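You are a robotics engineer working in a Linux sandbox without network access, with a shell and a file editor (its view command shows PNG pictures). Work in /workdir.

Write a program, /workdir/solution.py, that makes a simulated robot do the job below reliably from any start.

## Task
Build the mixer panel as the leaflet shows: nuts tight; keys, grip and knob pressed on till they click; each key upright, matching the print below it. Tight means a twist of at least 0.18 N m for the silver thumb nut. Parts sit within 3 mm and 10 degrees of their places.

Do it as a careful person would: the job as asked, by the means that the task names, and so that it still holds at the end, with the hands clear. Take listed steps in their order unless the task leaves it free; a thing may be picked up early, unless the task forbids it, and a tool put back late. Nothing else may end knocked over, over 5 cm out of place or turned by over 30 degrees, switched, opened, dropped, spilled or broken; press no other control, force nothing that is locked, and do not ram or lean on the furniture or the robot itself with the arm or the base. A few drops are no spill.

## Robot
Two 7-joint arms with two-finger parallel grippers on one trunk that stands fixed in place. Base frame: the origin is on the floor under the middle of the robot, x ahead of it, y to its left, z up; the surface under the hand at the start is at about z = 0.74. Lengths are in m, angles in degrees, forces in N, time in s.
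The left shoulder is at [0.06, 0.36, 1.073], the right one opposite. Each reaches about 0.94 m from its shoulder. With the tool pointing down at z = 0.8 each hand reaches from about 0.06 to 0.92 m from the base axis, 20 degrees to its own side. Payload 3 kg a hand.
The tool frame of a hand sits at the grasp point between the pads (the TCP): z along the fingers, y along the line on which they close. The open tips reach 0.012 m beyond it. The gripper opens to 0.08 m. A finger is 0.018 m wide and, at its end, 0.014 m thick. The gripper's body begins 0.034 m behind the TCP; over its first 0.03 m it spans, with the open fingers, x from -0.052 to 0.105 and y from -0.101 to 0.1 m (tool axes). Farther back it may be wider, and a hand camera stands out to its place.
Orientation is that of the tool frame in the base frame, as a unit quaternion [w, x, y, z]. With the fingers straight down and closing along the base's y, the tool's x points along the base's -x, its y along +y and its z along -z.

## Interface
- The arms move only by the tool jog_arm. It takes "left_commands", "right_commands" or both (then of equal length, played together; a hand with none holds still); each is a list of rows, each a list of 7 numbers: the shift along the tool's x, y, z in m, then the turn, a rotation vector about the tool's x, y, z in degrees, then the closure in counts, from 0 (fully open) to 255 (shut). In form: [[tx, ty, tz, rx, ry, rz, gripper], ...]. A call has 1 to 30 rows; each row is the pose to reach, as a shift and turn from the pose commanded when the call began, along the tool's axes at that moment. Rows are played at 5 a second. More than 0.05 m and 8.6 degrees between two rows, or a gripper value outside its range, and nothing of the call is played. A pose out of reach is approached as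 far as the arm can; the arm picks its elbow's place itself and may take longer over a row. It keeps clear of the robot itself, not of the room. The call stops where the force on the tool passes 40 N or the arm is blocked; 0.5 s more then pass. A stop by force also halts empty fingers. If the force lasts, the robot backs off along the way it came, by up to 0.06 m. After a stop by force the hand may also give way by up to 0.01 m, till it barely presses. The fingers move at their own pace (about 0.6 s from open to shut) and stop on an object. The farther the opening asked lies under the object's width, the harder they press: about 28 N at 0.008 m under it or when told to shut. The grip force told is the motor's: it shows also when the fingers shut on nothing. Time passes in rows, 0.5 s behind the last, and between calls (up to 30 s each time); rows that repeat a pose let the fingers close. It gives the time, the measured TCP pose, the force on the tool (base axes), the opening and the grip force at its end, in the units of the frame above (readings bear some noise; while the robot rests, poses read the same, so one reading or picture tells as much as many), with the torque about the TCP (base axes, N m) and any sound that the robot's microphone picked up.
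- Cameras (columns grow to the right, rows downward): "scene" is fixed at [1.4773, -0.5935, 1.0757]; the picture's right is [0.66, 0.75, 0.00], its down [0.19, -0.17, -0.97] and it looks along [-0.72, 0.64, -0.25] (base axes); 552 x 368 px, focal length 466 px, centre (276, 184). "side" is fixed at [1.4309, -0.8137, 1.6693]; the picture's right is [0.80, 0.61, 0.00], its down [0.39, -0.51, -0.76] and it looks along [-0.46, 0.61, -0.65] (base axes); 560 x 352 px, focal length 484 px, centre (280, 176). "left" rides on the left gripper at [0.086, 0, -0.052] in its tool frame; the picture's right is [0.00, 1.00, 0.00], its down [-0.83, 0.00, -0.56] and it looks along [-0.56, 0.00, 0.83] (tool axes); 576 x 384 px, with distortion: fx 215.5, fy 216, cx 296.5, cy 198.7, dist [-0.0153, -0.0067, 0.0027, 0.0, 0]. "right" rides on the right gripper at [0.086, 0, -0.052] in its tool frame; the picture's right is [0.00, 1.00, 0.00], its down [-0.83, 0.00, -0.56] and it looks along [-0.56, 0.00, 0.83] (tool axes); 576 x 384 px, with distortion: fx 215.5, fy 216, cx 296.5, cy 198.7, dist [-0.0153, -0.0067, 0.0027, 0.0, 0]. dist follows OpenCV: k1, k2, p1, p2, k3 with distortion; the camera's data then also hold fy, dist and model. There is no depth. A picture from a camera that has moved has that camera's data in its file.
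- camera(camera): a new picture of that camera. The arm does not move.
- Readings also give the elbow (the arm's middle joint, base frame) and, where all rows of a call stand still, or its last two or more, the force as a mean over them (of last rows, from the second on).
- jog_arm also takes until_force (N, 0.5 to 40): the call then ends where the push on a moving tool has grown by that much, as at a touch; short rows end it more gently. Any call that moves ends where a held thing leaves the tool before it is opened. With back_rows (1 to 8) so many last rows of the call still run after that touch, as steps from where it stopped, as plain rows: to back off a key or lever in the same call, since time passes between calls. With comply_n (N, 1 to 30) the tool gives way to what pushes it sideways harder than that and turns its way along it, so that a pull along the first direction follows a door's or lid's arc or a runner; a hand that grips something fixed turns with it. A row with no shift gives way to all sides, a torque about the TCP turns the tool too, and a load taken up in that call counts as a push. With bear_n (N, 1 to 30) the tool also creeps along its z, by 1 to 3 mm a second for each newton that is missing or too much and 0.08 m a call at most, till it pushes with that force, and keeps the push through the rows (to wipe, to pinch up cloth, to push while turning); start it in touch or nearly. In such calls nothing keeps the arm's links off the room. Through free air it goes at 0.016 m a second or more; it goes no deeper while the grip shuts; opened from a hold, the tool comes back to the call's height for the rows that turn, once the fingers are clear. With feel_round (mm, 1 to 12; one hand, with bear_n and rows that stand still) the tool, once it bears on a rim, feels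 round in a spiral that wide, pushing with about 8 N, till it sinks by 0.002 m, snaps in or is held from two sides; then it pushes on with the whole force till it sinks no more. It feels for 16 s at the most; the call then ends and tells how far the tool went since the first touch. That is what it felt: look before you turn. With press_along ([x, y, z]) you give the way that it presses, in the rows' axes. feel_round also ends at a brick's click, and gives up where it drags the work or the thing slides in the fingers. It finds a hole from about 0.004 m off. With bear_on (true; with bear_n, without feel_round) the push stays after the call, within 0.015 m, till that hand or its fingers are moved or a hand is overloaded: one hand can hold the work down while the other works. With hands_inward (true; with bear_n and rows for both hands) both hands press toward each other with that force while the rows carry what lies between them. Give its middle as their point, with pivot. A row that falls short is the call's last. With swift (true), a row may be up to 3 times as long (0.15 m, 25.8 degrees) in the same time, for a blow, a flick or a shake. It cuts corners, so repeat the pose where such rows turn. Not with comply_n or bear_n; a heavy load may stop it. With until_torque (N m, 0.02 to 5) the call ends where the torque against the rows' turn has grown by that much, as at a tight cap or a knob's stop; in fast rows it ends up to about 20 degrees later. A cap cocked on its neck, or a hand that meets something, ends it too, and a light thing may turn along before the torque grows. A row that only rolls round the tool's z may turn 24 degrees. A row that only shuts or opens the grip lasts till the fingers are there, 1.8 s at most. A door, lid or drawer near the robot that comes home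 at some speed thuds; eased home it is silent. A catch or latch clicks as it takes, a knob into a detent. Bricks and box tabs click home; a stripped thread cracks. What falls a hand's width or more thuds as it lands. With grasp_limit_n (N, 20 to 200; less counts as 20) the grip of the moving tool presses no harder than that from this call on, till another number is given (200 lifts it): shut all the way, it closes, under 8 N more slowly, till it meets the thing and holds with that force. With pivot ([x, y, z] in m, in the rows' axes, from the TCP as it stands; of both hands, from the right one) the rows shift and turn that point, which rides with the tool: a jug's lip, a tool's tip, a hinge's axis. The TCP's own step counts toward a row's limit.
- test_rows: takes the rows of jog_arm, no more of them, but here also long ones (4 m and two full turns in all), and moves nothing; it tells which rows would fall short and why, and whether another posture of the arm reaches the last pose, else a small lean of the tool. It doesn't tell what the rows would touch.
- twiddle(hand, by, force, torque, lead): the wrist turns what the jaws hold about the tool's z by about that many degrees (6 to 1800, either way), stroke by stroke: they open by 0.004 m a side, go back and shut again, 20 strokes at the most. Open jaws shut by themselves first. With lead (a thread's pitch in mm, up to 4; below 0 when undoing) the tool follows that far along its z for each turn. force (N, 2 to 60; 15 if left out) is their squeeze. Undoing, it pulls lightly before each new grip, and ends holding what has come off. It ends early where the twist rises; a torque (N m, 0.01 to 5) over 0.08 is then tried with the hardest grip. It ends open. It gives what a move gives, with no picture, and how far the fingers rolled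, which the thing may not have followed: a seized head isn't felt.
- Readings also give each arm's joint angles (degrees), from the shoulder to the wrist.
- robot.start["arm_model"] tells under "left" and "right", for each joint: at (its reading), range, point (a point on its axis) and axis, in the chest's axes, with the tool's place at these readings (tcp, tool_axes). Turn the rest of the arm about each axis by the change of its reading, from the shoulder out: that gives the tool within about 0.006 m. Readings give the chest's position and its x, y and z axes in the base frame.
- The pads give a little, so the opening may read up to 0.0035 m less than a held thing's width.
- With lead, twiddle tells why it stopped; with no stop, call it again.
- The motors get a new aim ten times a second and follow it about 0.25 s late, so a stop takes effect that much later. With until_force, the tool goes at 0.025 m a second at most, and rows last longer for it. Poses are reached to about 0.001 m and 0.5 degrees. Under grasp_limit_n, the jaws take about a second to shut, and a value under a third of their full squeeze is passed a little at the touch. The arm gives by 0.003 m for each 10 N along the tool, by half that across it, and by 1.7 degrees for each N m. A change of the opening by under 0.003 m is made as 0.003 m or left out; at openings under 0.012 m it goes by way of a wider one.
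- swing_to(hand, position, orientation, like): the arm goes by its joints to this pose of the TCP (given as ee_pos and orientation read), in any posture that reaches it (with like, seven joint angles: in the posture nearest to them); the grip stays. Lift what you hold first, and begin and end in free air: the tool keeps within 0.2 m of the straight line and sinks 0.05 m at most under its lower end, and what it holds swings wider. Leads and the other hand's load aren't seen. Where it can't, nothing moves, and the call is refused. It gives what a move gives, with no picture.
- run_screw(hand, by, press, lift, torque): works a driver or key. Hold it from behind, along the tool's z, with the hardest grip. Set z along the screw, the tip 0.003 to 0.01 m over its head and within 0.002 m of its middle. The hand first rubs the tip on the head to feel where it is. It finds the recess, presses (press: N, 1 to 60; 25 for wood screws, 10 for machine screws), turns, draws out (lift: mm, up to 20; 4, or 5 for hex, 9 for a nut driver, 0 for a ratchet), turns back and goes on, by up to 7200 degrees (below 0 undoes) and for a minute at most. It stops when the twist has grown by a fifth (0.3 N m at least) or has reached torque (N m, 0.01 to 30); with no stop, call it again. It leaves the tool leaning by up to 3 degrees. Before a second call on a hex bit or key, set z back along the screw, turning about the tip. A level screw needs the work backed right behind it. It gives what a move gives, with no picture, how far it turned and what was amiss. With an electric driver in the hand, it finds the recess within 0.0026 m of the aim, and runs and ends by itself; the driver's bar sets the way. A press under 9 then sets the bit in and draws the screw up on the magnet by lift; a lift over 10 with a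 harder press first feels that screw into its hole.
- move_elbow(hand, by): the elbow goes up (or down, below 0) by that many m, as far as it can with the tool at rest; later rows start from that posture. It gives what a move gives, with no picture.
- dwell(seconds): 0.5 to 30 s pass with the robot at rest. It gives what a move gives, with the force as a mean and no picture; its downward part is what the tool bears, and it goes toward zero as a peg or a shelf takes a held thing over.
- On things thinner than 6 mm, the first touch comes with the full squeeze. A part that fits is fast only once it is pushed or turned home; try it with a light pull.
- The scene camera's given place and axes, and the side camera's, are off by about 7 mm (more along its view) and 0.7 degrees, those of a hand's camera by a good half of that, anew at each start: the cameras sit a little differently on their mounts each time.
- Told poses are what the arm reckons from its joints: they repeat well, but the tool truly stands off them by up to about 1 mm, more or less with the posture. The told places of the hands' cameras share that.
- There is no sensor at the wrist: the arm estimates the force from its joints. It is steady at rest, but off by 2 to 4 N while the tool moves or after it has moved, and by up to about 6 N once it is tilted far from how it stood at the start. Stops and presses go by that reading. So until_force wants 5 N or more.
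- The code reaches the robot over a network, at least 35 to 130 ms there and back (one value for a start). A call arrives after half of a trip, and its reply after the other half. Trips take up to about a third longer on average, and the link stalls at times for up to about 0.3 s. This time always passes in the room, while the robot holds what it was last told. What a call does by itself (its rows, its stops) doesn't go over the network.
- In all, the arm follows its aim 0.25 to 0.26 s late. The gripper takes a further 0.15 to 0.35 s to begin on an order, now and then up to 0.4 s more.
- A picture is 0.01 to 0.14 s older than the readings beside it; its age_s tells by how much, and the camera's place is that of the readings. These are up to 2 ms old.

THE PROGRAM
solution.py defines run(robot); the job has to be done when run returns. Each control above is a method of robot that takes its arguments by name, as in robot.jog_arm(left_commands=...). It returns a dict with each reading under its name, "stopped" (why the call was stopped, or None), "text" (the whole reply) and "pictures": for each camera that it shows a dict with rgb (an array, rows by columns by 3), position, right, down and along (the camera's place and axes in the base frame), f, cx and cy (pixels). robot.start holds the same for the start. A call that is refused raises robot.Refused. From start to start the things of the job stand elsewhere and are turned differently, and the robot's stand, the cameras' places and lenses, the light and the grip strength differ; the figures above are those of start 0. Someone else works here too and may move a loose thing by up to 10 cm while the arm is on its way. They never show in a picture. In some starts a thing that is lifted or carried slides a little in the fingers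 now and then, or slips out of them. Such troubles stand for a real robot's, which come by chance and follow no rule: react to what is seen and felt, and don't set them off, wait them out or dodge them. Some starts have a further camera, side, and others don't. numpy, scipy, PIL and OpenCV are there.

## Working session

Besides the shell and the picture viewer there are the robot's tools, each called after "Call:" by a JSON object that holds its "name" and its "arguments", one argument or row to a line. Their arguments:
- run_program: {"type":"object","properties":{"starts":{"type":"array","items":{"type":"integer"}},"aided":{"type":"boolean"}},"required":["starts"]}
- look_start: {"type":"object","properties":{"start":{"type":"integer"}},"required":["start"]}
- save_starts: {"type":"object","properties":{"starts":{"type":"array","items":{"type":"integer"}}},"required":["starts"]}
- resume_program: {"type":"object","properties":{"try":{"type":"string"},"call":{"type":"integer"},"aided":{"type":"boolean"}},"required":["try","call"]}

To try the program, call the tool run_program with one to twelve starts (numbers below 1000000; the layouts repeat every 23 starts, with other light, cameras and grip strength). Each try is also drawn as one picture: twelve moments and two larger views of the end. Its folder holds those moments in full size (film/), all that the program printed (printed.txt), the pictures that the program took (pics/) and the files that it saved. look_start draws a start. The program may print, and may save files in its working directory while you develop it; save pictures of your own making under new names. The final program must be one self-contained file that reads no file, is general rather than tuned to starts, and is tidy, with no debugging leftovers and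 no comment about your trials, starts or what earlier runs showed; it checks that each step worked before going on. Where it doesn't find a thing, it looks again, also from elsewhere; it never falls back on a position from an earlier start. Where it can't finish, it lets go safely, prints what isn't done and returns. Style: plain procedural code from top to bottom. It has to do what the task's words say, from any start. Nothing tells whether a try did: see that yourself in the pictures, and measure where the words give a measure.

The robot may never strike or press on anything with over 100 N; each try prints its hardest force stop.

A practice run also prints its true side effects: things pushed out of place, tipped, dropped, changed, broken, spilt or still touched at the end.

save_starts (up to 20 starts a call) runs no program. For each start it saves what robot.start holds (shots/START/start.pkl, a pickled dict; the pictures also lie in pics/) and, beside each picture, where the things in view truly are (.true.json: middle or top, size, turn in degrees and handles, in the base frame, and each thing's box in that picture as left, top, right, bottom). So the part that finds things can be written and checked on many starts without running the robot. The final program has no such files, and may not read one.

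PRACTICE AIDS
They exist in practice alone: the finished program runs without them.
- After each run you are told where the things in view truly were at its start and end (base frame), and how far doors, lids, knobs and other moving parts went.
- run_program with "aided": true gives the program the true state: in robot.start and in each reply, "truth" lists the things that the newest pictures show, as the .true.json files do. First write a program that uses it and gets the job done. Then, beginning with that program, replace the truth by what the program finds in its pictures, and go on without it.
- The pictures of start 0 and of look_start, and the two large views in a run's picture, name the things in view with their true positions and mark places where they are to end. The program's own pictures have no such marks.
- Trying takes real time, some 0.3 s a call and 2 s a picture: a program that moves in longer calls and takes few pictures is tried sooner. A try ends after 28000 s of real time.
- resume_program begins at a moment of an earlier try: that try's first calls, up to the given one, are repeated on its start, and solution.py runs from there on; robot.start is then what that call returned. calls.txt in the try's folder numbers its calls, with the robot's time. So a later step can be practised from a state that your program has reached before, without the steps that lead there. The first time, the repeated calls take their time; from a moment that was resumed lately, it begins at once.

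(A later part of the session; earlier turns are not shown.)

```bash
cd /workdir && cat src/j_carry.py src/l_fit.py src/m_small.py src/z_dev.py x2.py
```

```text
# ---------------------------------------------------------------- planning to carry a part

PITCHES = (0, -11, 11, -20, 22, 34, 45)
PLAY = 0.006    # how much wider than a part the jaws open to let it go


def is_upright(pose):
    return pose[2, 2] > 0.9


def holds(kind, pose):
    """The ways to hold a part: the tool's pose in the part's frame, the width between the pads, and a cost."""
    def hold(point, yaw, pitch, depth=0.006):
        return tool_pose(point, yaw, pitch) @ pose_of([0, 0, -depth])
    if kind == "grip" and not is_upright(pose):
        return [(hold([0, 0, BAR_HEIGHT], yaw, pitch, 0.009), 2 * BAR_HALF, abs(pitch - 90) / 30)
                for yaw in (90, -90) for pitch in (67, 79, 90, 101, 112, 124, 135, -67, -79, -90)]
    if kind == "board":
        sides = [((0.048, -0.006, 0.013), yaw, 0.024, 0) for yaw in (90, -90)]
    elif kind == "plate":
        sides = [((-0.008, 0.05, 0.013), yaw, 0.024, 0) for yaw in (0, 180)]
    elif kind == "grip":
        sides = [((0, 0, BAR_HEIGHT - 0.002), yaw, 2 * BAR_HALF if yaw % 180 else 2 * BAR_RADIUS, 0.5 * (yaw % 180 == 0))
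                 for yaw in (0, 90, 180, 270)]
    elif kind in KEYS:
        sides = [((0, 0, 0.012), yaw, 2 * KEY_HALF, 0) for yaw in (0, 90, 180, 270)]
    else:
        sides = [((0, 0, 0.013), 0, 2 * (NUT_RADIUS if kind == "nut" else KNOB_RADIUS), 0)]
    return [(hold(point, yaw, pitch), width, cost + abs(pitch) / 15) for point, yaw, width, cost in sides for pitch in PITCHES]


def spins(kind, pose):
    """The poses that a part can't be told from, or that closing jaws turn it into."""
    yaws = (0, -12, 12, -24, 24) if kind in KEYS else range(0, 360, 15 if kind in ("nut", "knob") else 360)
    return [pose @ flat_pose(0, 0, yaw, 0) for yaw in yaws]


def easiest(hand, poses, hold, opening, boxes, per_degree=0.0):
    """Of these poses of a part, the one at which the hand holds it best, and the cost; None if it can't.

    A cost per degree makes it keep to the first pose.
    """
    arms = [(posture(hand, pose @ hold), pose) for pose in poses]
    costs = [(arm["strain"] + abs(arm["roll"]) / 200 + per_degree * gap(pose, poses[0])[1], pose) for arm, pose in arms if arm]
    for cost, pose in sorted(costs, key=lambda entry: entry[0]):
        room = clearance(hand, pose @ hold, opening, boxes)
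        if room > 0.0005 and all(clearance(hand, raised(pose @ hold, up), opening, boxes) > 0.0005 for up in (0.02, 0.05)):
            return pose, cost + 0.002 / min(room, 0.006)
    return None


def plan_carry(part, pose, targets, steepest=90, hands=HANDS):
    """The best way to take a part from a pose to one of the targets; None if no hand can do both."""
    boxes = obstacles(part)
    own = np.array(part_rows({**part, "pose": pose}) if part["kind"] in BLOCKS else []).reshape(-1, 8)
    best = None
    for hold, width, cost in sorted(holds(part["kind"], pose), key=lambda entry: entry[2]):
        for hand in hands:
            if best is not None and cost > best["cost"] or tilt_of(targets[0] @ hold) > steepest:
                continue
            source = easiest(hand, spins(part["kind"], pose), hold, width + 0.011, np.vstack([boxes, own]),
                             0.08 * (part["kind"] in KEYS))
            target = source and easiest(hand, targets, hold, width + PLAY, boxes)
            if target and (best is None or cost + source[1] + target[1] < best["cost"]):
                best = {"hand": hand, "hold": hold, "width": width, "source": source[0], "target": target[0],
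                        "cost": cost + source[1] + target[1]}
    return best


# ---------------------------------------------------------------- taking and putting down

def shape_points(kind):
    """Points all over a part's underside and flanks."""
    if kind in COUNTS:
        return np.vstack([piece[::max(1, len(piece) // 16)] for piece in PIECES[kind]])
    half = np.array(HALF_SIZE[kind])
    return lattice((*-half, 0), (*half, 0.002), 0.016)


def take(part, plan):
    """Look at the part once more, grip it as planned and lift it a little."""
    hand, hold, width = plan["hand"], plan["hold"], plan["width"]
    expected = place_of(part)
    inspect(part, [hand], plan["source"] @ hold)
    source = min(spins(part["kind"], part["pose"]), key=lambda pose: gap(pose, plan["source"])[1])
    if np.linalg.norm(place_of(part) - expected) > 0.005 or gap(source, plan["source"])[1] > 12:
        raise Moved(f"the {part['name']} is not where it was")
    tool = source @ hold
    roomy = clearance(hand, tool, width + 0.02, obstacles(part)) > 0.002 and part["kind"] != "board"
    travel(hand, raised(tool, 0.03), width + (0.02 if roomy else 0.011))
    if slide(hand, tool, 0.005, until_force=14)["stopped"]:
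        slide(hand, raised(tcp(hand), 0.04))
        raise Moved(f"something is in the way at the {part['name']}")
    settle(hand, tool)
    opening = set_jaws(hand, max(0.0, width - 0.012))
    if not width - 0.005 < opening < width + 0.003 or opening < 0.0005:
        set_jaws(hand, width + 0.02)
        slide(hand, raised(tool, 0.04))
        raise Moved(f"the {part['name']} is not between the fingers")
    part.update(held=hand, in_hand=inverse(tcp(hand)) @ source)
    robot_state[hand]["load"] = apply(part["in_hand"], shape_points(part["kind"]))
    slide(hand, raised(tool, 0.03), 0.01)


def let_go(part, width):
    """Open the jaws and draw the hand up and away."""
    hand = part["held"]
    part.update(held=None, pose=tcp(hand) @ part["in_hand"])
    robot_state[hand]["load"] = None
    set_jaws(hand, width + PLAY)
    slide(hand, raised(robot_state[hand]["aim"], 0.035), 0.012)


def lower(hand, goal, beyond=0.002, force=8):
    """Go straight down to a pose, slowly at the end, till a touch. Gives how far above that pose the tool stands."""
    start, slow = robot_state[hand]["aim"], raised(goal, 0.005)
    poses = (line(start, slow, 0.005) if start[2, 3] > slow[2, 3] else []) + line(slow, raised(goal, -beyond), 0.002)
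    play(hand, poses + poses[-1:], until_force=force)
    return float(tcp(hand)[2, 3] - goal[2, 3])


def bear_down(hand, force, width=None):
    """Bear straight down for a while; with a width in mm, feel round for the hole first. Tells whether it clicked."""
    start = robot_state[hand]["aim"]
    feeling = {} if width is None else {"feel_round": width}
    reply = play(hand, [start] * 8, bear_n=force, press_along=[float(value) for value in -start[2, :3]], **feeling)
    return "click" in reply["text"].lower()


def carry_to_table(part, plan):
    """Take a part and put it down on the table."""
    take(part, plan)
    hand, tool = plan["hand"], plan["target"] @ plan["hold"]
    travel(hand, raised(tool, 0.025))
    lower(hand, tool, 0.0005)
    let_go(part, plan["width"] + 0.004)
    if part["kind"] in BLOCKS or is_upright(plan["target"]):
        part["pose"] = flat_pose(*part["pose"][:2, 3], yaw_of(part["pose"]))


# ---------------------------------------------------------------- fitting the board and the plate

SEAT_HEIGHT = {"chassis": 0.0, "board": 0.0183, "plate": 0.0274}


def panel():
    return part_named("chassis")["pose"]


def seat(x, y, z):
    return panel() @ pose_of([x, y, z])


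def move_panel(pose):
    """Enter the chassis' pose; what is fitted moves with it."""
    change = pose @ inverse(panel())
    for part in world["parts"]:
        if part["fitted"] or part["kind"] == "chassis":
            part["pose"] = change @ part["pose"]


def top_layer():
    return next(part for part in map(part_named, ("plate", "board", "chassis")) if part["fitted"] or part["kind"] == "chassis")


def measure_panel(view):
    """Enter where the panel stands, by the edges of its top layer."""
    layer = top_layer()
    if layer["kind"] == "chassis":
        return measure_large(view, layer)
    standing = np.array([row for part in world["parts"] if part["fitted"] for row in part_rows(part)])
    hidden = hidden_by(view, standing, 2, layer["pose"][2, 3] + 0.004)
    if robot_state[view["hand"]]["load"] is not None:
        hidden |= silhouette(view, apply(view["tool"], robot_state[view["hand"]]["load"]), 6)
    open_view = {**view, "free": view["free"] * ~hidden}
    for guess in (lambda: layer["pose"], lambda: spot_near([view], layer)):
        pose, share, _ = fit_edges([open_view], EDGES[layer["kind"]], guess(), (10, 6, 3, 2, 1.5), (0, 1, 2, 5), 0.002)
        log("panel", share, mm(difference(layer["pose"], pose)))
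        if share > 0.5 and abs(pose[2, 3] - layer["pose"][2, 3]) < 0.003:
            return move_panel(flat_pose(*pose[:2, 3], yaw_of(pose)))
    raise Moved("the panel is not where it was")


def measure_in_hand(view, part):
    """Enter how a flat part sits between the fingers."""
    best = None
    for sag in (0, -0.06, 0.06):
        guess = nudged(view["tool"], [0, 0, 0, 0, sag, 0]) @ part["in_hand"]
        pose, share, _ = fit_edges([view], EDGES[part["kind"]], guess, (16, 12, 8, 5, 3, 2, 1.5), range(6))
        if best is None or share > best[1]:
            best = (pose, share)
    if best[1] < 0.4:
        raise Trouble(f"the {part['name']} does not sit right in the hand")
    part["in_hand"] = inverse(view["tool"]) @ best[0]
    robot_state[part["held"]]["load"] = apply(part["in_hand"], shape_points(part["kind"]))
    return best[1]


def fit_flat(name):
    """Lower the board or the plate over the studs."""
    part, height = part_named(name), SEAT_HEIGHT[name]
    inspect(part)
    plan = plan_flat(part, seat(0, 0, height))
    hand = plan["hand"]
    measure_panel(look_from(*best_vantage(top_layer(), [hand], plan["target"] @ plan["hold"])))
    take(part, plan)
    hover = (0.072 if name == "plate" else 0.052) - height
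    travel(hand, raised(seat(0, 0, height) @ plan["hold"], hover + 0.008))
    share = measure_in_hand(look(hand), part)
    log("in hand", share, mm(difference(inverse(plan["hold"]), part["in_hand"])))
    tool = seat(0, 0, height) @ inverse(part["in_hand"])
    slide(hand, raised(tool, hover))
    settle(hand, raised(tool, hover))
    above = lower(hand, tool, 0.002)
    for width in (3, 5):
        if above > 0.003:
            bear_down(hand, 10, width)
            above = tcp(hand)[2, 3] - tool[2, 3]
    share = measure_in_hand(look(hand), part)
    log("seated", above, share, brief(inverse(panel()) @ tcp(hand) @ part["in_hand"]))
    let_go(part, plan["width"])
    part.update(fitted=True, pose=seat(0, 0, height))
    view = look_from(*best_vantage(part, [hand]))
    pose, share, _ = fit_edges([view], EDGES[name], part["pose"], (12, 8, 5, 3, 2, 1.5), range(6))
    log("after", share, brief(inverse(panel()) @ pose))


# ---------------------------------------------------------------- fitting the small parts

# Above the table: the top of the peg that a part goes on, and the part's underside when it is home.
PEG_TOP = {**dict.fromkeys(KEYS, 0.0375), "nut": STUD_TOP, "knob": 0.0425, "grip": 0.0645}
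HOME = {**dict.fromkeys(KEYS, 0.028), "nut": 0.029, "knob": 0.028, "grip": 0.051}
IN_HAND = np.array([[0.003, 0, 0, 0, 0, 0], [0, 0.003, 0, 0, 0, 0], [0, 0, 0.003, 0, 0, 0]])


def seats(part, place):
    """The poses in which a part is right at its place on the panel."""
    step = {"nut": 15, "knob": 15, "grip": 180}.get(part["kind"], 360)
    return [seat(*place, HOME[part["kind"]]) @ flat_pose(0, 0, yaw, 0) for yaw in range(0, 360, step)]


def plan_small(part, targets):
    """A plan to carry a small part to one of the targets; it is stood up or passed over first where it has to be."""
    zone = np.array([footprint_row("chassis", panel(), 0.012)])
    for _ in range(5):
        upright = is_upright(part["pose"])
        plan = plan_carry(part, part["pose"], targets, 24) if upright else None
        if plan is not None and plan["cost"] < 5:
            return plan
        hand = min(HANDS, key=lambda hand: stretch(hand, targets[0][:3, 3]))
        first = min(HANDS, key=lambda hand: stretch(hand, place_of(part)))

        def prices(spots):
            return 0.2 * np.linalg.norm(spots - place_of(part), axis=1) \
                + sum(3 * (stretch(arm, spots) - 0.72).clip(0) for arm in (first, hand if upright else first))

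        def then(pose):
            after = plan_carry(part, flat_pose(*pose[:2, 3], yaw_of(pose)), targets, 24)
            return after is not None and (plan is None or after["cost"] < plan["cost"] - 1)
        if upright and not set_aside(part, zone, prices, then):
            if plan is not None:
                return plan
            break
        if not upright and not (set_aside(part, zone, prices, then, (10, -10)) or set_aside(part, zone, prices, None, (10, -10))
                                or set_aside(part, zone, prices)):
            break
    raise Trouble(f"no hand can bring the {part['name']} to its place")


def bring_over(part, place):
    """Take a small part and hold it right over its peg. Gives the plan and the tool's pose for when it is home."""
    plan = plan_small(part, seats(part, place))
    hand, kind, before = plan["hand"], part["kind"], panel()
    if kind == "nut":
        measure_panel(look_from(*best_vantage(top_layer(), [hand], plan["target"] @ plan["hold"])))
    relative, hover = inverse(before) @ plan["target"], PEG_TOP[kind] - HOME[kind] + 0.006
    take(part, plan)
    travel(hand, raised(panel() @ relative @ plan["hold"], hover))
    view = look(hand)
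    if kind != "nut":
        measure_panel(view)
    pose, overlap = fit_outline(view, kind, view["tool"] @ part["in_hand"], IN_HAND)
    log("in hand", overlap, mm(difference(view["tool"] @ part["in_hand"], pose)), mm(difference(inverse(plan["hold"]), part["in_hand"])))
    tool = panel() @ relative @ inverse(part["in_hand"])
    slide(hand, raised(tool, hover))
    settle(hand, raised(tool, hover))
    return plan, tool


def press_on(part):
    """Put a key, the knob or the grip on its peg and press it till it clicks."""
    place = {"knob": KNOB_PLACE, "grip": FADER_PLACE, **KEY_PLACES}[part["name"]]
    plan, tool = bring_over(part, place)
    hand = plan["hand"]
    above = lower(hand, tool, 0.004)
    log("touch", part["name"], mm(above))
    clicked = bear_down(hand, 28, 3 if above > 0.005 else None)
    log("pushed", clicked, mm(tcp(hand)[2, 3] - tool[2, 3]))
    look(hand)
    let_go(part, plan["width"])
    part.update(fitted=True, pose=tool @ part["in_hand"])
    look(hand)


def screw_on(nut, stud):
    """Put a nut on a stud and turn it tight."""
    plan, tool = bring_over(nut, stud)
    hand = plan["hand"]
    above = lower(hand, tool, 0.0)
    log("touch", mm(above), tilt_of(tool))
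    if above > 0.0095:
        bear_down(hand, 8, 3)
    log("felt", mm((tcp(hand) - tool)[:3, 3]))
    look(hand)
    nut.update(held=None, fitted=True, pose=plan["target"])
    robot_state[hand]["load"] = None
    for by in (1800, 1800, 1800, 1800):
        reply = note(robot_state["robot"].twiddle(hand=hand, by=by, force=15, torque=0.25, lead=1.0))
        look(hand)
        if reply["stopped"]:
            break
    robot_state[hand]["aim"] = tcp(hand)
    slide(hand, raised(tcp(hand), 0.04), jaws=0.036)
    look(hand)


def next_part(kind):
    """A loose part of this kind, seen from close by."""
    for _ in range(20):
        found = [part for part in loose_parts() if part["kind"] == kind] \
            or [part for part in loose_parts() if kind == "white" and part["kind"] == "nut" and not part["exact"]]
        if not found:
            break
        part = min(found, key=lambda part: np.linalg.norm(place_of(part) - panel()[:3, 3]))
        if part["exact"]:
            return part
        inspect(part)
    raise Moved(f"no {kind} part is in sight")


import pickle, time, traceback, sys
LOG = open('log.txt', 'w')
def log(*a):
    print(f"[{len(CALLS)} {robot_state.get('readings', {}).get('clock', 0):.0f}s]", *a, file=LOG, flush=True)
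CALLS = []
def mm(v): return np.round(np.asarray(v) * 1000, 1).tolist()
def brief(p): return f"{mm(p[:3, 3])} y{yaw_of(p):.1f} t{tilt_of(p):.1f}"
class Spy:
    def __init__(self, robot): self.r = robot; self.start = robot.start; self.Refused = robot.Refused
    def __getattr__(self, name):
        def call(**k):
            r = getattr(self.r, name)(**k); CALLS.append(name)
            h = k.get('hand') or k.get('camera') or ('left' if 'left_commands' in k else 'right')
            st = [f.name for f in traceback.extract_stack()[-7:-1]]
            o = {a: b for a, b in k.items() if 'commands' not in a and a not in ('hand', 'camera')}
            if name == 'camera':
                arm = robot_state.get(h, {})
                pickle.dump((h, r['pictures'][h], dict(robot_state['readings'], text=''), arm.get('correction')), open(f'p{len(CALLS):04d}.pkl', 'wb'))
                log('camera', h, '/'.join(st[-4:]))
            elif h + '_ee_pos' in r:
                log(name, h, len(k.get(h + '_commands', [])), '/'.join(st[-4:-1]), o or '', mm(r[h + '_ee_pos']), 'F', r[h + '_wrist_force'], 'o', r[h + '_opening'], r[h + '_grip_force'], 'STOP ' + r['stopped'] if r['stopped'] else '',
                    {a: b for a, b in r.items() if not a.startswith(('left', 'right', 'chest')) and a not in ('text', 'pictures', 'truth', 'clock', 'stopped')} or '')
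                if o or name != 'jog_arm' or r['stopped']: print('      ', ' | '.join(l for l in r['text'].splitlines() if not l.startswith(('left_', 'right_', 'chest', 'clock'))), file=LOG, flush=True)
            else: log(name, r.get('text'))
            return r
        return call
def checkpoint(name):
    pickle.dump((world, {k: v for k, v in robot_state.items() if k != 'robot'}, len(CALLS)), open(f'cp_{name}.pkl', 'wb')); log('CHECKPOINT', name)
def restore(robot, path):
    w, s, n = pickle.load(open(path, 'rb')); world.clear(); world.update(w); robot_state.clear(); robot_state.update(s); robot_state['robot'] = robot; CALLS[:] = [''] * n; note(robot.start)
def dump():
    for p in world['parts']: log('  ', p['kind'], p['name'], mm(place_of(p)), round(yaw_of(p['pose']), 1), p.get('exact'), p['fitted'])
def traced(name, show=lambda *a, **k: ''):
    f = globals()[name]
    def g(*a, **k):
        t0 = time.time(); r = f(*a, **k)
        log('>>', name, show(r, *a), f'{time.time() - t0:.1f}s'); return r
    g.__name__ = name; globals()[name] = g
traced('plan_strokes', lambda r, *a: [(int(m), len(p) - 1, brief(p[-1])) for m, s, p in r])
traced('measure_large', lambda r, v, p: (p['name'], brief(p['pose'])))
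traced('measure_small', lambda r, v, p: (p['name'], brief(p['pose'])))
traced('carry_to_table', lambda r, p, plan: (p['name'], plan['hand'], brief(p['pose']), round(plan['cost'], 1)))
def run(robot):
    connect(Spy(robot))
    try:
        survey(); checkpoint('survey')
        c = part_named('chassis'); inspect(c); find_front(c); log('chassis', brief(c['pose'])); checkpoint('front')
        bring_chassis(); log('chassis', brief(c['pose'])); checkpoint('chassis')
        fit_flat('board'); checkpoint('board')
        fit_flat('plate'); checkpoint('plate')
        screw_on(next_part('nut'), STUDS[0]); checkpoint('nut')
        for k in ('red', 'green', 'knob', 'grip'): press_on(next_part(k)); checkpoint(k)
    except Exception: log(traceback.format_exc()); print(traceback.format_exc()[-200:]); checkpoint('end')
```

```bash
cd /workdir && cat src/k_shift.py
```

```text
# ---------------------------------------------------------------- making room

UPRIGHT_REACH = 0.775   # how far from its shoulder a hand works with the fingers straight down


def footprint_row(kind, pose, margin=0.0):
    return box_row(pose, (0, 0, *HALF_SIZE[kind], 0.05), margin)


def solid_rows(part):
    """The boxes that a large part has to stay clear of when it slides."""
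    return np.array(fixture_rows() + [footprint_row(other["kind"], other["pose"]) for other in world["parts"]
                                      if other["kind"] in BLOCKS and other is not part]).reshape(-1, 8)


def loose_parts():
    return [part for part in small_parts() if not part["fitted"]]


def in_the_way(zone):
    """The loose small parts that lie in a zone of boxes."""
    return [part for part in loose_parts()
            if distances(place_of(part)[None], zone).min() < (0.026 if part["kind"] == "grip" else 0.015)]


def free_spots(part, zone, prices):
    """Places on the table with room round them, outside a zone; the cheapest first."""
    spots = np.stack([MAP_X, MAP_Y, np.full_like(MAP_X, TABLE)], -1)[::3, ::3].reshape(-1, 3)
    reach = np.min([stretch(hand, spots) for hand in HANDS], 0)
    spots = spots[(cell_values(world["inland"], spots) > 0.04) & (reach < 0.84) & (reach > 0.3) & (spots[:, 0] > 0.3)]
    room = distances(spots, np.vstack([obstacles(part), zone])).min(1) - (0.012 if part["kind"] == "grip" else 0)
    spots, room = spots[room > 0.022], room[room > 0.022]
    chosen = []
    for spot in spots[np.argsort(prices(spots) + (0.045 - room).clip(0) * 25)]:
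        if all(np.linalg.norm(spot - other) > 0.028 for other in chosen):
            chosen.append(spot)
            yield spot


def set_aside(part, zone, prices, then=None, rolls=None):
    """Move a small part to a free spot; then(pose) tells whether what is to follow can be done from there."""
    kind = part["kind"]
    rolls = rolls or [0 if is_upright(part["pose"]) else 90]
    for spot in itertools.islice(free_spots(part, zone, prices), 25):
        targets = [resting(kind, *spot[:2], yaw, roll) for yaw in range(0, 360, 15) for roll in rolls]
        for _ in range(1 if kind in ("nut", "knob") else 6):
            plan = plan_carry(part, part["pose"], targets) if targets else None
            if plan is None:
                break
            if then is None or then(plan["target"]):
                carry_to_table(part, plan)
                return True
            targets = [target for target in targets if gap(target, plan["target"])[1] > 25]
    return False


def clear_out(zone, reserved):
    """Move the small parts that lie in a zone to spots outside the reserved one."""
    while in_the_way(zone):
        for part in sorted(in_the_way(zone), key=lambda p: min(effort(h, tool_pose(place_of(p), 0)) for h in HANDS)):
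            if not part["exact"]:
                inspect(part)
            place = place_of(part)
            if set_aside(part, np.vstack([zone, reserved]), lambda spots: np.linalg.norm(spots - place, axis=1)
                         + 3 * (np.min([stretch(hand, spots) for hand in HANDS], 0) - 0.72).clip(0)):
                break
        else:
            raise Trouble("a small part can't be moved out of the way")


# ---------------------------------------------------------------- sliding the chassis into reach

SLIDING_RADIUS = 0.135  # the lever of the table's friction against turning
STROKE_STEP = 0.02
HOOK_GAP = 0.013        # the jaws stay loose round a stud that they pull: a pinched one jams
HANDLES = {"board": (0.048, -0.006), "plate": (-0.008, 0.05)}


def placed(states, points):
    """Points of the chassis, for states of x, y and yaw in radians."""
    cos, sin = np.cos(states[:, 2:]), np.sin(states[:, 2:])
    x, y = np.array(points)[:, :2].T
    return np.stack([states[:, :1] + cos * x - sin * y, states[:, 1:2] + sin * x + cos * y], -1)


def room_map(boxes):
    """Per cell, the distance to these boxes at the table's level."""
    cells = np.stack([MAP_X, MAP_Y, np.full_like(MAP_X, TABLE)], -1).reshape(-1, 3)
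    return np.min([distances(cells, np.array([box]))[:, 0] for box in boxes] + [np.full(len(cells), 1.0)], 0).reshape(MAP_X.shape)


def work_margin(hand):
    """Per cell, by how much the hand can work there with the fingers straight down; below 0 where it can't."""
    if ("margin", hand) not in world:
        fixtures, cells = np.array(fixture_rows()).reshape(-1, 8), np.stack([MAP_X, MAP_Y], -1)
        coarse = np.full(MAP_X[::5, ::5].shape, 0.05, np.float32)
        for cell in map(tuple, np.argwhere(stretch(hand, cells[::5, ::5]) < UPRIGHT_REACH + 0.03)):
            place = np.append(cells[::5, ::5][cell], TABLE + 0.04)
            arm = posture(hand, tool_pose(place, bearing(hand, place)))
            if arm is not None:
                coarse[cell] = least_distance(arm["limbs"], fixtures, LIMB_RADIUS)
        world["margin", hand] = np.min([ndimage.map_coordinates(coarse, np.indices(MAP_X.shape) / 5, order=1, mode="nearest") - 0.01,
                                        UPRIGHT_REACH - stretch(hand, cells), stretch(hand, cells) - 0.3, MAP_X - 0.27,
                                        room_map(fixtures) - 0.068], 0)
    return world["margin", hand]


def out_of_reach(states):
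    """By how much the work on the chassis lies beyond where the hands can do it; below 0 when within."""
    either = np.maximum(*map(work_margin, HANDS))
    margins = [cell_values(either, placed(states, STUDS + list(KEY_PLACES.values()) + [KNOB_PLACE])).min(1)]
    for name, handle in HANDLES.items():
        part = part_named(name)
        if not part["fitted"]:
            place = apply(part["pose"], [*handle, 0])
            hands = [hand for hand in HANDS if cell_values(work_margin(hand), place) > 0.02] \
                or [min(HANDS, key=lambda hand: stretch(hand, place))]
            margins.append(np.max([cell_values(work_margin(hand), placed(states, [handle])[:, 0]) for hand in hands], 0))
    return -np.min(margins, 0)


def spread(states):
    """States as points whose distance tells how far the studs have to go."""
    return np.c_[states[:, :2], 0.14 * np.cos(states[:, 2]), 0.14 * np.sin(states[:, 2])]


def dragged(states, studs, pulls):
    """The states after these studs are pulled a short way: the chassis trails like a sledge on a rope."""
    for _ in range(2):
        cos, sin = np.cos(states[:, 2]), np.sin(states[:, 2])
        lever = np.c_[cos * studs[:, 0] - sin * studs[:, 1], sin * studs[:, 0] + cos * studs[:, 1]]
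        yaw = states[:, 2] + (lever[:, 0] * pulls[:, 1] - lever[:, 1] * pulls[:, 0]) / 2 / (SLIDING_RADIUS ** 2 + (lever ** 2).sum(1))
        cos, sin = np.cos(yaw), np.sin(yaw)
        states = np.c_[states[:, :2] + lever + pulls / 2
                       - np.c_[cos * studs[:, 0] - sin * studs[:, 1], sin * studs[:, 0] + cos * studs[:, 1]], yaw]
    return states


def plan_strokes(chassis, banned):
    """Pulls on the studs that bring the chassis into reach: for each the stud and the poses on the way."""
    start = np.array([[*chassis["pose"][:2, 3], np.radians(yaw_of(chassis["pose"]))]])
    if out_of_reach(start)[0] < 0.004:
        return []
    fixtures = room_map(fixture_rows())
    rim = outline(0, 0, *HALF_SIZE["chassis"], 0, 0.04)[:, :2].tolist() + (np.sign(STUDS) * HALF_SIZE["chassis"]).tolist()
    room = np.minimum(room_map(solid_rows(chassis)), world["inland"])
    needed = np.minimum(0.02, cell_values(room, placed(start, rim))[0] - 0.004)
    goals = np.stack(np.meshgrid(np.arange(0.3, 0.85, 0.01), np.arange(-0.5, 0.5, 0.02), np.radians(range(0, 360, 6))), -1)
    goals = goals.reshape(-1, 3)[out_of_reach(goals.reshape(-1, 3)) < -0.002]
    goals = KDTree(spread(np.vstack([goals[cell_values(room, placed(goals, rim)).min(1) > 0.02], [9, 9, 0]])))
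    small = np.array([place_of(part)[:2] for part in loose_parts()]).reshape(-1, 2)
    moves = np.array([(*stud, *(STROKE_STEP * heading(angle)[:2])) for stud in STUDS for angle in range(0, 360, 20)])
    beam, paths, costs, touched, best = start, [[]], np.zeros(1), np.zeros((1, len(small)), bool), (np.inf, None)
    for depth in range(9):
        parent, move = (index.ravel() for index in np.indices((len(beam), len(moves))))
        states, cost, swept, ends = beam[parent], costs[parent] + 1, touched[parent], []
        first = placed(states, STUDS)[np.arange(len(move)), move // 18]
        for count in range(1, 13):
            states = dragged(states, moves[move, :2], moves[move, 2:])
            stud = first + count * moves[move, 2:]
            reach = np.min([np.maximum(stretch(hand, first), stretch(hand, stud)) for hand in HANDS], 0)
            good = (cell_values(room, placed(states, rim)) > needed).all(1) & (reach < 0.835) & (stud[:, 0] > 0.25) \
                & (np.minimum(cell_values(fixtures, stud), cell_values(fixtures, first)) > 0.045)
            if depth == 0:
                good &= ~np.isin(move, banned)
            offsets = small - states[:, None, :2]
            cos, sin = np.cos(states[:, 2:]), np.sin(states[:, 2:])
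            swept = swept | within(cos * offsets[..., 0] + sin * offsets[..., 1], cos * offsets[..., 1] - sin * offsets[..., 0],
                                   (0, 0, *HALF_SIZE["chassis"]), 0.035)
            parent, move, states, cost, swept, first, reach = (
                column[good] for column in (parent, move, states, cost, swept, first, reach))
            ends.append((parent, move, np.full(len(move), count), states, cost + 0.04 * count + 8 * (reach - 0.78).clip(0), swept))
        parent, move, count, states, cost, swept = (np.concatenate(column) for column in zip(*ends))
        if not len(states):
            break
        excess = out_of_reach(states)
        total = cost + 0.8 * swept.sum(1) + np.where(excess < -0.002, 60 * excess.clip(-0.015), np.inf)
        if total.min() < best[0]:
            k = np.argmin(total)
            best = (total[k], paths[parent[k]] + [(move[k], count[k])])
        if cost.min() + 1 + 0.8 * swept[np.argmin(total)].sum() > best[0]:
            break
        order = np.argsort(cost + 0.4 * swept.sum(1) + 35 * goals.query(spread(states))[0])
        keep = order[np.sort(np.unique((states[order] / [0.02, 0.02, 0.08]).round(), axis=0, return_index=True)[1])[:200]]
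        beam, costs, touched = states[keep], cost[keep], swept[keep]
        paths = [paths[parent[k]] + [(move[k], count[k])] for k in keep]
    if best[1] is None:
        raise Trouble("the chassis can't be brought into reach")
    strokes, state = [], start
    for move, count in best[1]:
        poses = [flat_pose(*state[0, :2], np.degrees(state[0, 2]))]
        for _ in range(count):
            state = dragged(state, moves[[move], :2], moves[[move], 2:])
            poses.append(flat_pose(*state[0, :2], np.degrees(state[0, 2])))
        strokes.append((move, moves[move, :2], poses))
    return strokes


def stud_grip(chassis, stud, poses):
    """A hand and its poses for pulling a stud along; None if no hand can."""
    others, choices = obstacles(chassis), []
    way = unit(apply(poses[-1], [*stud, 0]) - apply(poses[0], [*stud, 0]))
    for hand, yaw, pitch in itertools.product(HANDS, range(0, 360, 15), (0, -15, 20, 32)):
        tools = [tool_pose(apply(pose, [*stud, 0.033]), yaw, pitch) @ pose_of([0, 0, -0.005]) for pose in poses]
        arms = [posture(hand, tool) for tool in (tools[0], tools[-1])]
        along_pads = abs(way @ heading(yaw))
        if all(arms) and abs(arms[0]["roll"] - arms[1]["roll"]) < 120:
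            choices.append((max(arm["strain"] for arm in arms) + abs(pitch) / 20 + effort(hand, tools[0]) / 4
                            + 4 * along_pads ** 2, hand, tools))
    for _, hand, tools in sorted(choices, key=lambda choice: choice[0]):
        if all(clearance(hand, tool, 0.024, np.vstack([others, part_rows({**chassis, "pose": pose})])) > -0.0005
               and clearance(hand, tool, 0.024, others) > 0.004 for tool, pose in zip(tools, poses)):
            return hand, tools
    return None


def corridors():
    """The zones through which the board and the plate may have to come closer."""
    rows = []
    for part in (part for part in map(part_named, HANDLES) if not part["fitted"]):
        hand = min(HANDS, key=lambda hand: stretch(hand, place_of(part)))
        way = max(0.0, stretch(hand, apply(part["pose"], [*HANDLES[part["kind"]], 0])) - 0.77)
        rows += [footprint_row(part["kind"], shifted(part["pose"], -share * way * heading(bearing(hand, place_of(part)))))
                 for share in (0, 0.5, 1)]
    return np.array(rows).reshape(-1, 8)


def bring_chassis():
    """Slide the chassis, a stud at a time, to where the hands reach all of it."""
    chassis, banned = part_named("chassis"), []
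    for _ in range(30):
        strokes = plan_strokes(chassis, banned)
        if not strokes:
            return
        move, stud, poses = strokes[0]
        zone = np.array([footprint_row("chassis", pose, 0.018) for pose in poses[1:]])
        if in_the_way(zone):
            clear_out(zone, np.vstack([[footprint_row("chassis", pose, 0.025) for stroke in strokes for pose in stroke[2]],
                                       corridors()]))
        grip = stud_grip(chassis, stud, poses)
        if grip is None:
            banned.append(move)
            continue
        hand, tools = grip
        inspect(chassis, [hand], tools[0])
        if gap(chassis["pose"], poses[0])[0] > 0.006 or gap(chassis["pose"], poses[0])[1] > 2:
            continue
        start = shifted(tools[0], apply(chassis["pose"], [*stud, 0]) - apply(poses[0], [*stud, 0]))
        travel(hand, raised(start, 0.03), 0.024)
        hooked = lower(hand, start, 0, 12) < 0.003
        if hooked:
            set_jaws(hand, HOOK_GAP)
            way = line(start, shifted(tools[-1], 0.003 * unit((tools[-1] - start)[:3, 3])), 0.008)
            play(hand, line(start, way[0], 0.003) + way[1:] + way[-1:])
            chassis["pose"] = poses[np.argmin([gap(tool, tcp(hand))[0] for tool in tools])]
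        set_jaws(hand, 0.024)
        slide(hand, raised(robot_state[hand]["aim"], 0.035))
        if not hooked:
            raise Moved("something is in the way at the chassis' stud")
        inspect(chassis, [hand])
        banned = []
    raise Trouble("the chassis does not come into reach")


# ---------------------------------------------------------------- bringing the board or the plate into reach

def rim_of(kind, pose):
    return apply(pose, np.vstack([outline(0, 0, *HALF_SIZE[kind], 0, 0.02)[:, :3],
                                  np.c_[np.sign(STUDS) * HALF_SIZE[kind], np.zeros(4)]]))


def fingertip_drag(part, hand, shift):
    """The tool's pose and opening for pressing both fingertips on bare spots of a flat part; None if there is none."""
    kind, pose = part["kind"], part["pose"]
    uneven = BLOCKS[kind][1:] + ([(*at, 0.007, 0.007, 0) for at in KEY_PLACES.values()] + [(*FADER_PLACE, 0.01, 0.027, 0),
                                 (*KNOB_PLACE, 0.007, 0.007, 0)] if kind == "plate" else [])
    spots = np.array(list(itertools.product(np.arange(-0.13, 0.131, 0.01), np.arange(-0.0675, 0.068, 0.0025), [0.0])))
    outward, choices = bearing(hand, place_of(part)), []
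    for yaw, opening in itertools.product(np.arange(0, 360, 15) + yaw_of(pose), (0.08, 0.05, 0.025)):
        arm = (opening / 2 + 0.007) * heading(yaw + 90 - yaw_of(pose))
        bare = np.ones(len(spots), bool)
        for tips in (spots - arm, spots + arm):
            bare &= within(*tips.T[:2], (0, 0, *HALF_SIZE[kind]), -0.007)
            bare &= ~np.any([within(*tips.T[:2], block, 0.013 if block[4] else 0.005) for block in uneven], 0)
        places = apply(pose, spots[bare])
        lever = np.abs((places - place_of(part)) @ unit(cross(UP, shift))) / (opening / 2 + 0.007)
        facing = np.cos(np.radians(yaw - outward))
        for pitch in (0, -18, 22, 34):
            excess = stretch(hand, places) + 0.2 * facing * np.sin(np.radians(pitch)) - 0.755
            costs = 0.6 * lever + (excess.clip(0) / 0.025) ** 2 + abs(pitch) / 25 + (0.08 - opening) * 15
            choices += [(costs[k], places[k], yaw, pitch, opening) for k in np.argsort(costs)[:3] if excess[k] < 0.05]
    others = obstacles(part)
    for _, place, yaw, pitch, opening in sorted(choices, key=lambda choice: choice[0])[:300]:
        tool = tool_pose(np.zeros(3), yaw, pitch)
        tip = min(apply(tool, [[x, 0, 0.012] for x in (-0.009, 0, 0.009)]), key=lambda point: point[2] + 1e-4 * abs(point[0]))
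        tool[:3, 3] = place + 0.002 * UP - (tip if pitch else -0.012 * UP)
        if all(clearance(hand, shifted(tool, share * shift + 0.0035 * UP), opening,
                         np.vstack([others, part_rows({**part, "pose": shifted(pose, share * shift)})])) > 0
               for share in (0, 0.5, 1)) and posture(hand, tool) and posture(hand, raised(tool, 0.04)):
            return tool, opening
    return None


def drag_closer(part, hand):
    """Press on a flat part with both fingertips and draw it to where the hand reaches its handle."""
    kind, solids = part["kind"], solid_rows(part)
    handle = apply(part["pose"], [*HANDLES[kind], 0])
    needed = np.minimum(0.015, distances(rim_of(kind, part["pose"]), solids).min(1) - 0.003)
    choices = []
    for angle in np.arange(-90, 91, 10) + bearing(hand, handle) + 180:
        for length in np.arange(0.01, 0.4, 0.01):
            rim = rim_of(kind, shifted(part["pose"], length * heading(angle)))
            if (distances(rim, solids).min(1) < needed).any() or cell_values(world["inland"], rim).min() < 0.005:
                break
            left = stretch(hand, handle + length * heading(angle)) - 0.755
            if left < 0 or left < stretch(hand, handle) - 0.785:
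                zone = np.array([footprint_row(kind, shifted(part["pose"], way * heading(angle)), 0.008)
                                 for way in np.linspace(0.01, length, 8)])
                choices.append((length + 0.08 * len(in_the_way(zone)) + 8 * max(0.0, left), length * heading(angle), zone))
            if left < 0:
                break
    for _, shift, zone in sorted(choices, key=lambda choice: choice[0])[:12]:
        if in_the_way(zone):
            clear_out(zone, np.vstack([corridors(), footprint_row("chassis", part_named("chassis")["pose"], 0.01)]))
        press = fingertip_drag(part, hand, shift)
        if press is None:
            continue
        tool, opening = press
        before = part["pose"]
        inspect(part, [hand], tool)
        if gap(before, part["pose"])[0] > 0.005 or gap(before, part["pose"])[1] > 2:
            return
        travel(hand, raised(tool, 0.03), opening)
        if lower(hand, tool, 0.003, 6) < 0.003:
            start = tcp(hand)
            robot_state[hand]["aim"] = start
            play(hand, [start] * 4 + line(start, shifted(start, shift), 0.008), bear_n=12,
                 press_along=[float(value) for value in -start[2, :3]])
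            part["pose"] = shifted(part["pose"], (tcp(hand) - start)[:3, 3] * [1, 1, 0])
        slide(hand, raised(tcp(hand), 0.04))
        inspect(part, [hand])
        return
    raise Trouble(f"the {part['name']} can't be drawn closer")


def turn_on_table(part, target):
    """Put a flat part down anew, so that a hand can take it from there to the target."""
    kind, solids = part["kind"], solid_rows(part)
    handle, choices = apply(part["pose"], [*HANDLES[kind], 0]), []
    ways = [(hand, hold) for hand in HANDS for hold, _, cost in holds(kind, target) if cost < 1]
    first = [(hand, hold) for hand, hold in ways if posture(hand, part["pose"] @ hold)]
    last = [(hand, hold) for hand, hold in ways if posture(hand, target @ hold)]
    for x, y, yaw in itertools.product(np.arange(-0.24, 0.13, 0.03), np.arange(-0.39, 0.4, 0.03), range(0, 360, 15)):
        pose = flat_pose(handle[0] + x, handle[1] + y, yaw) @ pose_of([-HANDLES[kind][0], -HANDLES[kind][1], 0])
        choices.append((np.hypot(x, y) + gap(pose, part["pose"])[1] / 900, pose))
    fitting = []
    for cost, pose in sorted(choices, key=lambda choice: choice[0]):
        rim = rim_of(kind, pose)
        if cell_values(world["inland"], rim).min() > 0.005 and distances(rim, solids).min() > 0.015 \
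                and all(any(posture(hand, pose @ hold) for hand, hold in ends) for ends in (first, last)):
            zone = np.array([footprint_row(kind, pose, 0.008)])
            fitting.append((cost + 0.08 * len(in_the_way(zone)), pose, zone))
            if len(fitting) == 150:
                break
    for _, pose, zone in sorted(fitting, key=lambda choice: choice[0])[:40]:
        if plan_carry(part, part["pose"], [pose]) and plan_carry(part, pose, [target]):
            clear_out(zone, np.array([footprint_row("chassis", part_named("chassis")["pose"], 0.01)]))
            plan = plan_carry(part, part["pose"], [pose])
            if plan is not None:
                carry_to_table(part, plan)
                return
    raise Trouble(f"no hand can take the {part['name']} to its place")


def plan_flat(part, target):
    """A plan to carry a flat part to the target; the part is drawn closer or turned till there is one."""
    for _ in range(6):
        plan = plan_carry(part, part["pose"], [target], 23)
        handle = apply(part["pose"], [*HANDLES[part["kind"]], 0])
        hand = min(HANDS, key=lambda hand: stretch(hand, handle))
        far = stretch(hand, handle) > 0.77
        if plan is not None and (plan["cost"] < 4.5 or not far):
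            return plan
        if far:
            try:
                drag_closer(part, hand)
            except Trouble:
                if plan is None:
                    raise
                return plan
        else:
            turn_on_table(part, target)
    raise Trouble(f"the {part['name']} does not come into reach")
```

```bash
cd /workdir && cat dev.py mock.py t4.py t6.py plot.py lg.sh
```

```text
import pickle,json,glob,os,time
for _f in sorted(glob.glob('/workdir/src/[a-y]_*.py')): exec(compile(open(_f).read(),_f,'exec'))
STARTS=(1,2,3,5,8,12,14,16,20,23)
def truth(i):
    th={}
    for f in glob.glob(f'/workdir/shots/{i%23}/pics/*.true.json'):
        for t in json.load(open(f))['things']: th[(t['name'],tuple(t['centre']))]=t
    return list(th.values())
def survey_views(i):
    world.clear()
    return [make_view(p,h,0.08,None) for h,r,p in pickle.load(open(f'/workdir/runs/008_start{i}/survey.pkl','rb'))]
def show(ims,cols,name='a'):
    ims=list(ims)
    while len(ims)%cols: ims.append(np.zeros_like(ims[0]))
    cv2.imwrite(f'/workdir/v/{name}.png',np.vstack([np.hstack(ims[i:i+cols]) for i in range(0,len(ims),cols)])[...,::-1].astype(np.uint8))
def dots(v,P,im=None,col=(255,0,255),s=1):
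    im=cv2.resize(v['rgb'],None,fx=s,fy=s,interpolation=cv2.INTER_CUBIC) if im is None else im
    for u in project(v,P): cv2.circle(im,tuple(int(x) for x in np.clip((u+0.5)*s,-9999,9999)),1,col,-1)
    return im
def shot(run,n):
    h,p,r,c=pickle.load(open(f'/workdir/runs/{run}/p{n:04d}.pkl','rb')); return make_view(p,h,r[h+'_opening'],c)
# kinematic mock: no vision, parts are where the world says
import dev
from dev import *
from t1 import setup
import sys, traceback
G=dev.__dict__
class Mock:
    Refused=RuntimeError
    def __init__(s): s.calls=0; s.t=0; s.pose={h:resting_pose(h) for h in HANDS}; s.open={h:.08 for h in HANDS}
    def reply(s):
        r=dict(stopped=None,clock=s.t,text='')
        for h in HANDS:
            x,y,z,w=Rotation.from_matrix(s.pose[h][:3,:3]).as_quat(); a=posture(h,s.pose[h])
            r.update({h+'_ee_pos':s.pose[h][:3,3],h+'_orientation':[w,x,y,z],h+'_opening':s.open[h],h+'_elbow':a['elbow'] if a else np.zeros(3),h+'_wrist_force':[0,0,0],h+'_grip_force':0})
        return r
    def jog_arm(s,**k):
        h='left' if 'left_commands' in k else 'right'; rows=np.array(k[h+'_commands']); s.calls+=1; s.t+=.2*len(rows)+.6
        d=np.diff(np.vstack([np.zeros(6),rows[:,:6]]),axis=0)
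        assert np.linalg.norm(d[:,:3],axis=1).max()<=.05,'row too long'
        s.pose[h]=nudged(robot_state[h]['aim'],np.r_[rows[-1,:3],np.radians(rows[-1,3:6])])
        want=.08*(1-rows[-1,6]/255); st=[f.name for f in traceback.extract_stack()]
        s.open[h]=want
        if 'set_jaws' in st and 'let_go' not in st and want<.05: s.open[h]=want+.0105 if want>0 else (.003 if 'bring_chassis' in st else want)
        if robot_state[h]['load'] is not None and 'let_go' not in st: s.open[h]=want+.0105
        return s.reply()
def mock(i):
    setup(i); m=Mock(); V=survey_views(i)[0] if 0 else None
    robot_state.update(robot=m,readings=m.reply())
    for h in HANDS: robot_state[h].update(jaws=.08,load=None,correction=None,mounts=[],view=VIEW)
    return m
VIEW=survey_views(1)[0]
G['look']=lambda hand: VIEW
for n in ('measure_small','measure_large','measure_panel'): G[n]=lambda *a: None
G['measure_in_hand']=lambda *a: 1
G['fit_edges']=lambda v,m,p,*a,**k:(p,1,None)
G['log']=lambda *a: None; G['mm']=G['brief']=lambda *a:''
if __name__=='__main__':
  for i in map(int,sys.argv[1:]):
    m=mock(i)
    for name,f in (('chassis',bring_chassis),('board',lambda:fit_flat('board')),('plate',lambda:fit_flat('plate'))):
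        t0=time.time()
        try: f(); print(i,name,m.calls,round(m.t),round(time.time()-t0,1),flush=True)
        except Exception as e: print(i,name,traceback.format_exc()[-900:],flush=True); break
import mock, sys, traceback, dev, plot
from mock import *
G['fit_outline']=lambda v,k,p,*a:(p,1)
Mock.twiddle=lambda s,**k: dict(s.reply(),text='twist',stopped='the twist at the wrist rose to the torque asked for')
def full(i):
    m=mock(i); keep=dict(world); V=survey_views(i); world.update(keep)
    for k in ('red','green'):
        for n,p in enumerate(p for p in small_parts() if p['kind']==k): p['name']=f'{k} {n+1}'
    S=spot_small(V[:8],covered_boxes())
    for kind in ('grip','knob','yellow'):
        at=[p for k,p in S if k==kind]
        if at: world['parts'].append(dict(kind=kind,name=kind,pose=resting(kind,*at[0][:2],i*37,90*(kind=='grip')),exact=True,fitted=False))
    return m
if __name__=='__main__':
  for i in map(int,sys.argv[1:]):
    m=full(i)
    steps=[('chassis',bring_chassis),('board',lambda:fit_flat('board')),('plate',lambda:fit_flat('plate'))]
    steps+=[('nut',lambda s=s:screw_on(next_part('nut'),s)) for s in STUDS]+[(k,lambda k=k:press_on(next_part(k))) for k in ['red']*4+['green']*4+['yellow','white','knob','grip']]
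    out=[]
    for name,f in steps:
        t0=time.time(); c=m.calls
        try: f(); out.append(f'{name[:3]}{m.calls-c}/{time.time()-t0:.0f}')
        except Trouble as e:
            out.append(f'\n   {name}: {e}\n'); plot.plot(name=f'map{i}'); pickle.dump((world,{k:v for k,v in robot_state.items() if k!='robot'}),open(f'v/fail{i}.pkl','wb')); break
    print(i,*out,flush=True)
from dev import *
def fit_box(views,k,row):
    q0=np.array([row[0],row[1],np.degrees(np.arctan2(row[3],row[2])),row[4]-.01,row[5]-.01,.07]); data=[]
    body=lambda q:apply(flat_pose(*q[:3]),np.array([[x*q[3],y*q[4],z*q[5]] for x in np.linspace(-1,1,5) for y in np.linspace(-1,1,5) for z in (0,1)]))
    for v in views:
        m=colour_masks(v); near=silhouette(v,body(q0+[0,0,0,.02,.02,.03]),4)&(v['free']>0)
        r,c=np.nonzero(near[::2,::2]); r*=2; c*=2
        yes=cv2.GaussianBlur(m[...,k],(0,0),1)[r,c]; no=cv2.GaussianBlur(m[...,0],(0,0),1)[r,c]; ok=yes+no>.6
        if ok.sum()>50: data.append((v,np.c_[c,r][ok].astype(float),(yes/(yes+no+1e-6))[ok]))
    f=lambda q:np.concatenate([drawn(v,[body(q)],np.eye(4),px)-y for v,px,y in data])
    r=least_squares(f,q0,x_scale=[.01,.01,3,.01,.01,.01],diff_step=None,max_nfev=30); return r.x.round(3),len(data),round(np.mean(r.fun**2),3)
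for i in STARTS:
    V=survey_views(i); map_room(V[:4])
    for b in world['boxes']:
        row=bounds_row(b,0,0); sh=colour_map(V[:4]); c=np.array([[row[0],row[1]]])
        k=4 if ndimage.uniform_filter(sh['red'],9)[int((row[0]-.05)/CELL),int((row[1]+1.1)/CELL)]>.3 else 5
        print(i,COLOURS[k],np.round(row[:2]+row[4:6],3),fit_box(V,k,row),fit_box(V[:4],k,row))
from dev import *
def plot(extra=(),name='map',pts=()):
    S=700; im=np.full((int(1.0*S),int(1.7*S),3),255,np.uint8)
    px=lambda p:(int((0.85-p[1])*S),int((1.2-p[0])*S))
    def box(r,col):
        x,y,c,s,a,b=r[:6]; P=[(x+c*u*a-s*v*b,y+s*u*a+c*v*b) for u,v in((1,1),(1,-1),(-1,-1),(-1,1))]
        cv2.polylines(im,[np.array([px(p) for p in P])],True,col,1)
    for r in obstacles(): box(r,(0,0,0))
    for r in extra: box(r,(255,0,0))
    for p in small_parts(): cv2.putText(im,p['kind'][:2],px(place_of(p)),0,.4,(0,0,255))
    for p in pts: cv2.circle(im,px(p),2,(0,160,0),-1)
    for h in HANDS: cv2.circle(im,px(shoulder_of(h)),int(.775*S),(200,200,0),1)
    show([im],1,name)
#!/bin/sh
grep -E "${2:-CHECKP|STOP|in hand|seated|after|panel |touch|pushed|felt|twiddle|Trouble|Moved|Error|leant|bear_n|click|RETRY|^       .*\|}" $1/log.txt | sed -E "s/[a-z]* joints allow a turn about the tool.s z of: [^|]*\|//; s/; the commanded pose (is|now)[a-z',' ]*//g; s/ \{'(stop|the r|the l|finger|sound).*//; s/'press_along': [^]]*\]//; s/stopped in row ([0-9]+) \([a-z]* hand\)/r\1/; s/the force on the tool changed by as much as was asked/touch/" | grep -vE "^ +r[0-9]+: touch" | cut -c1-${3:-230}
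```

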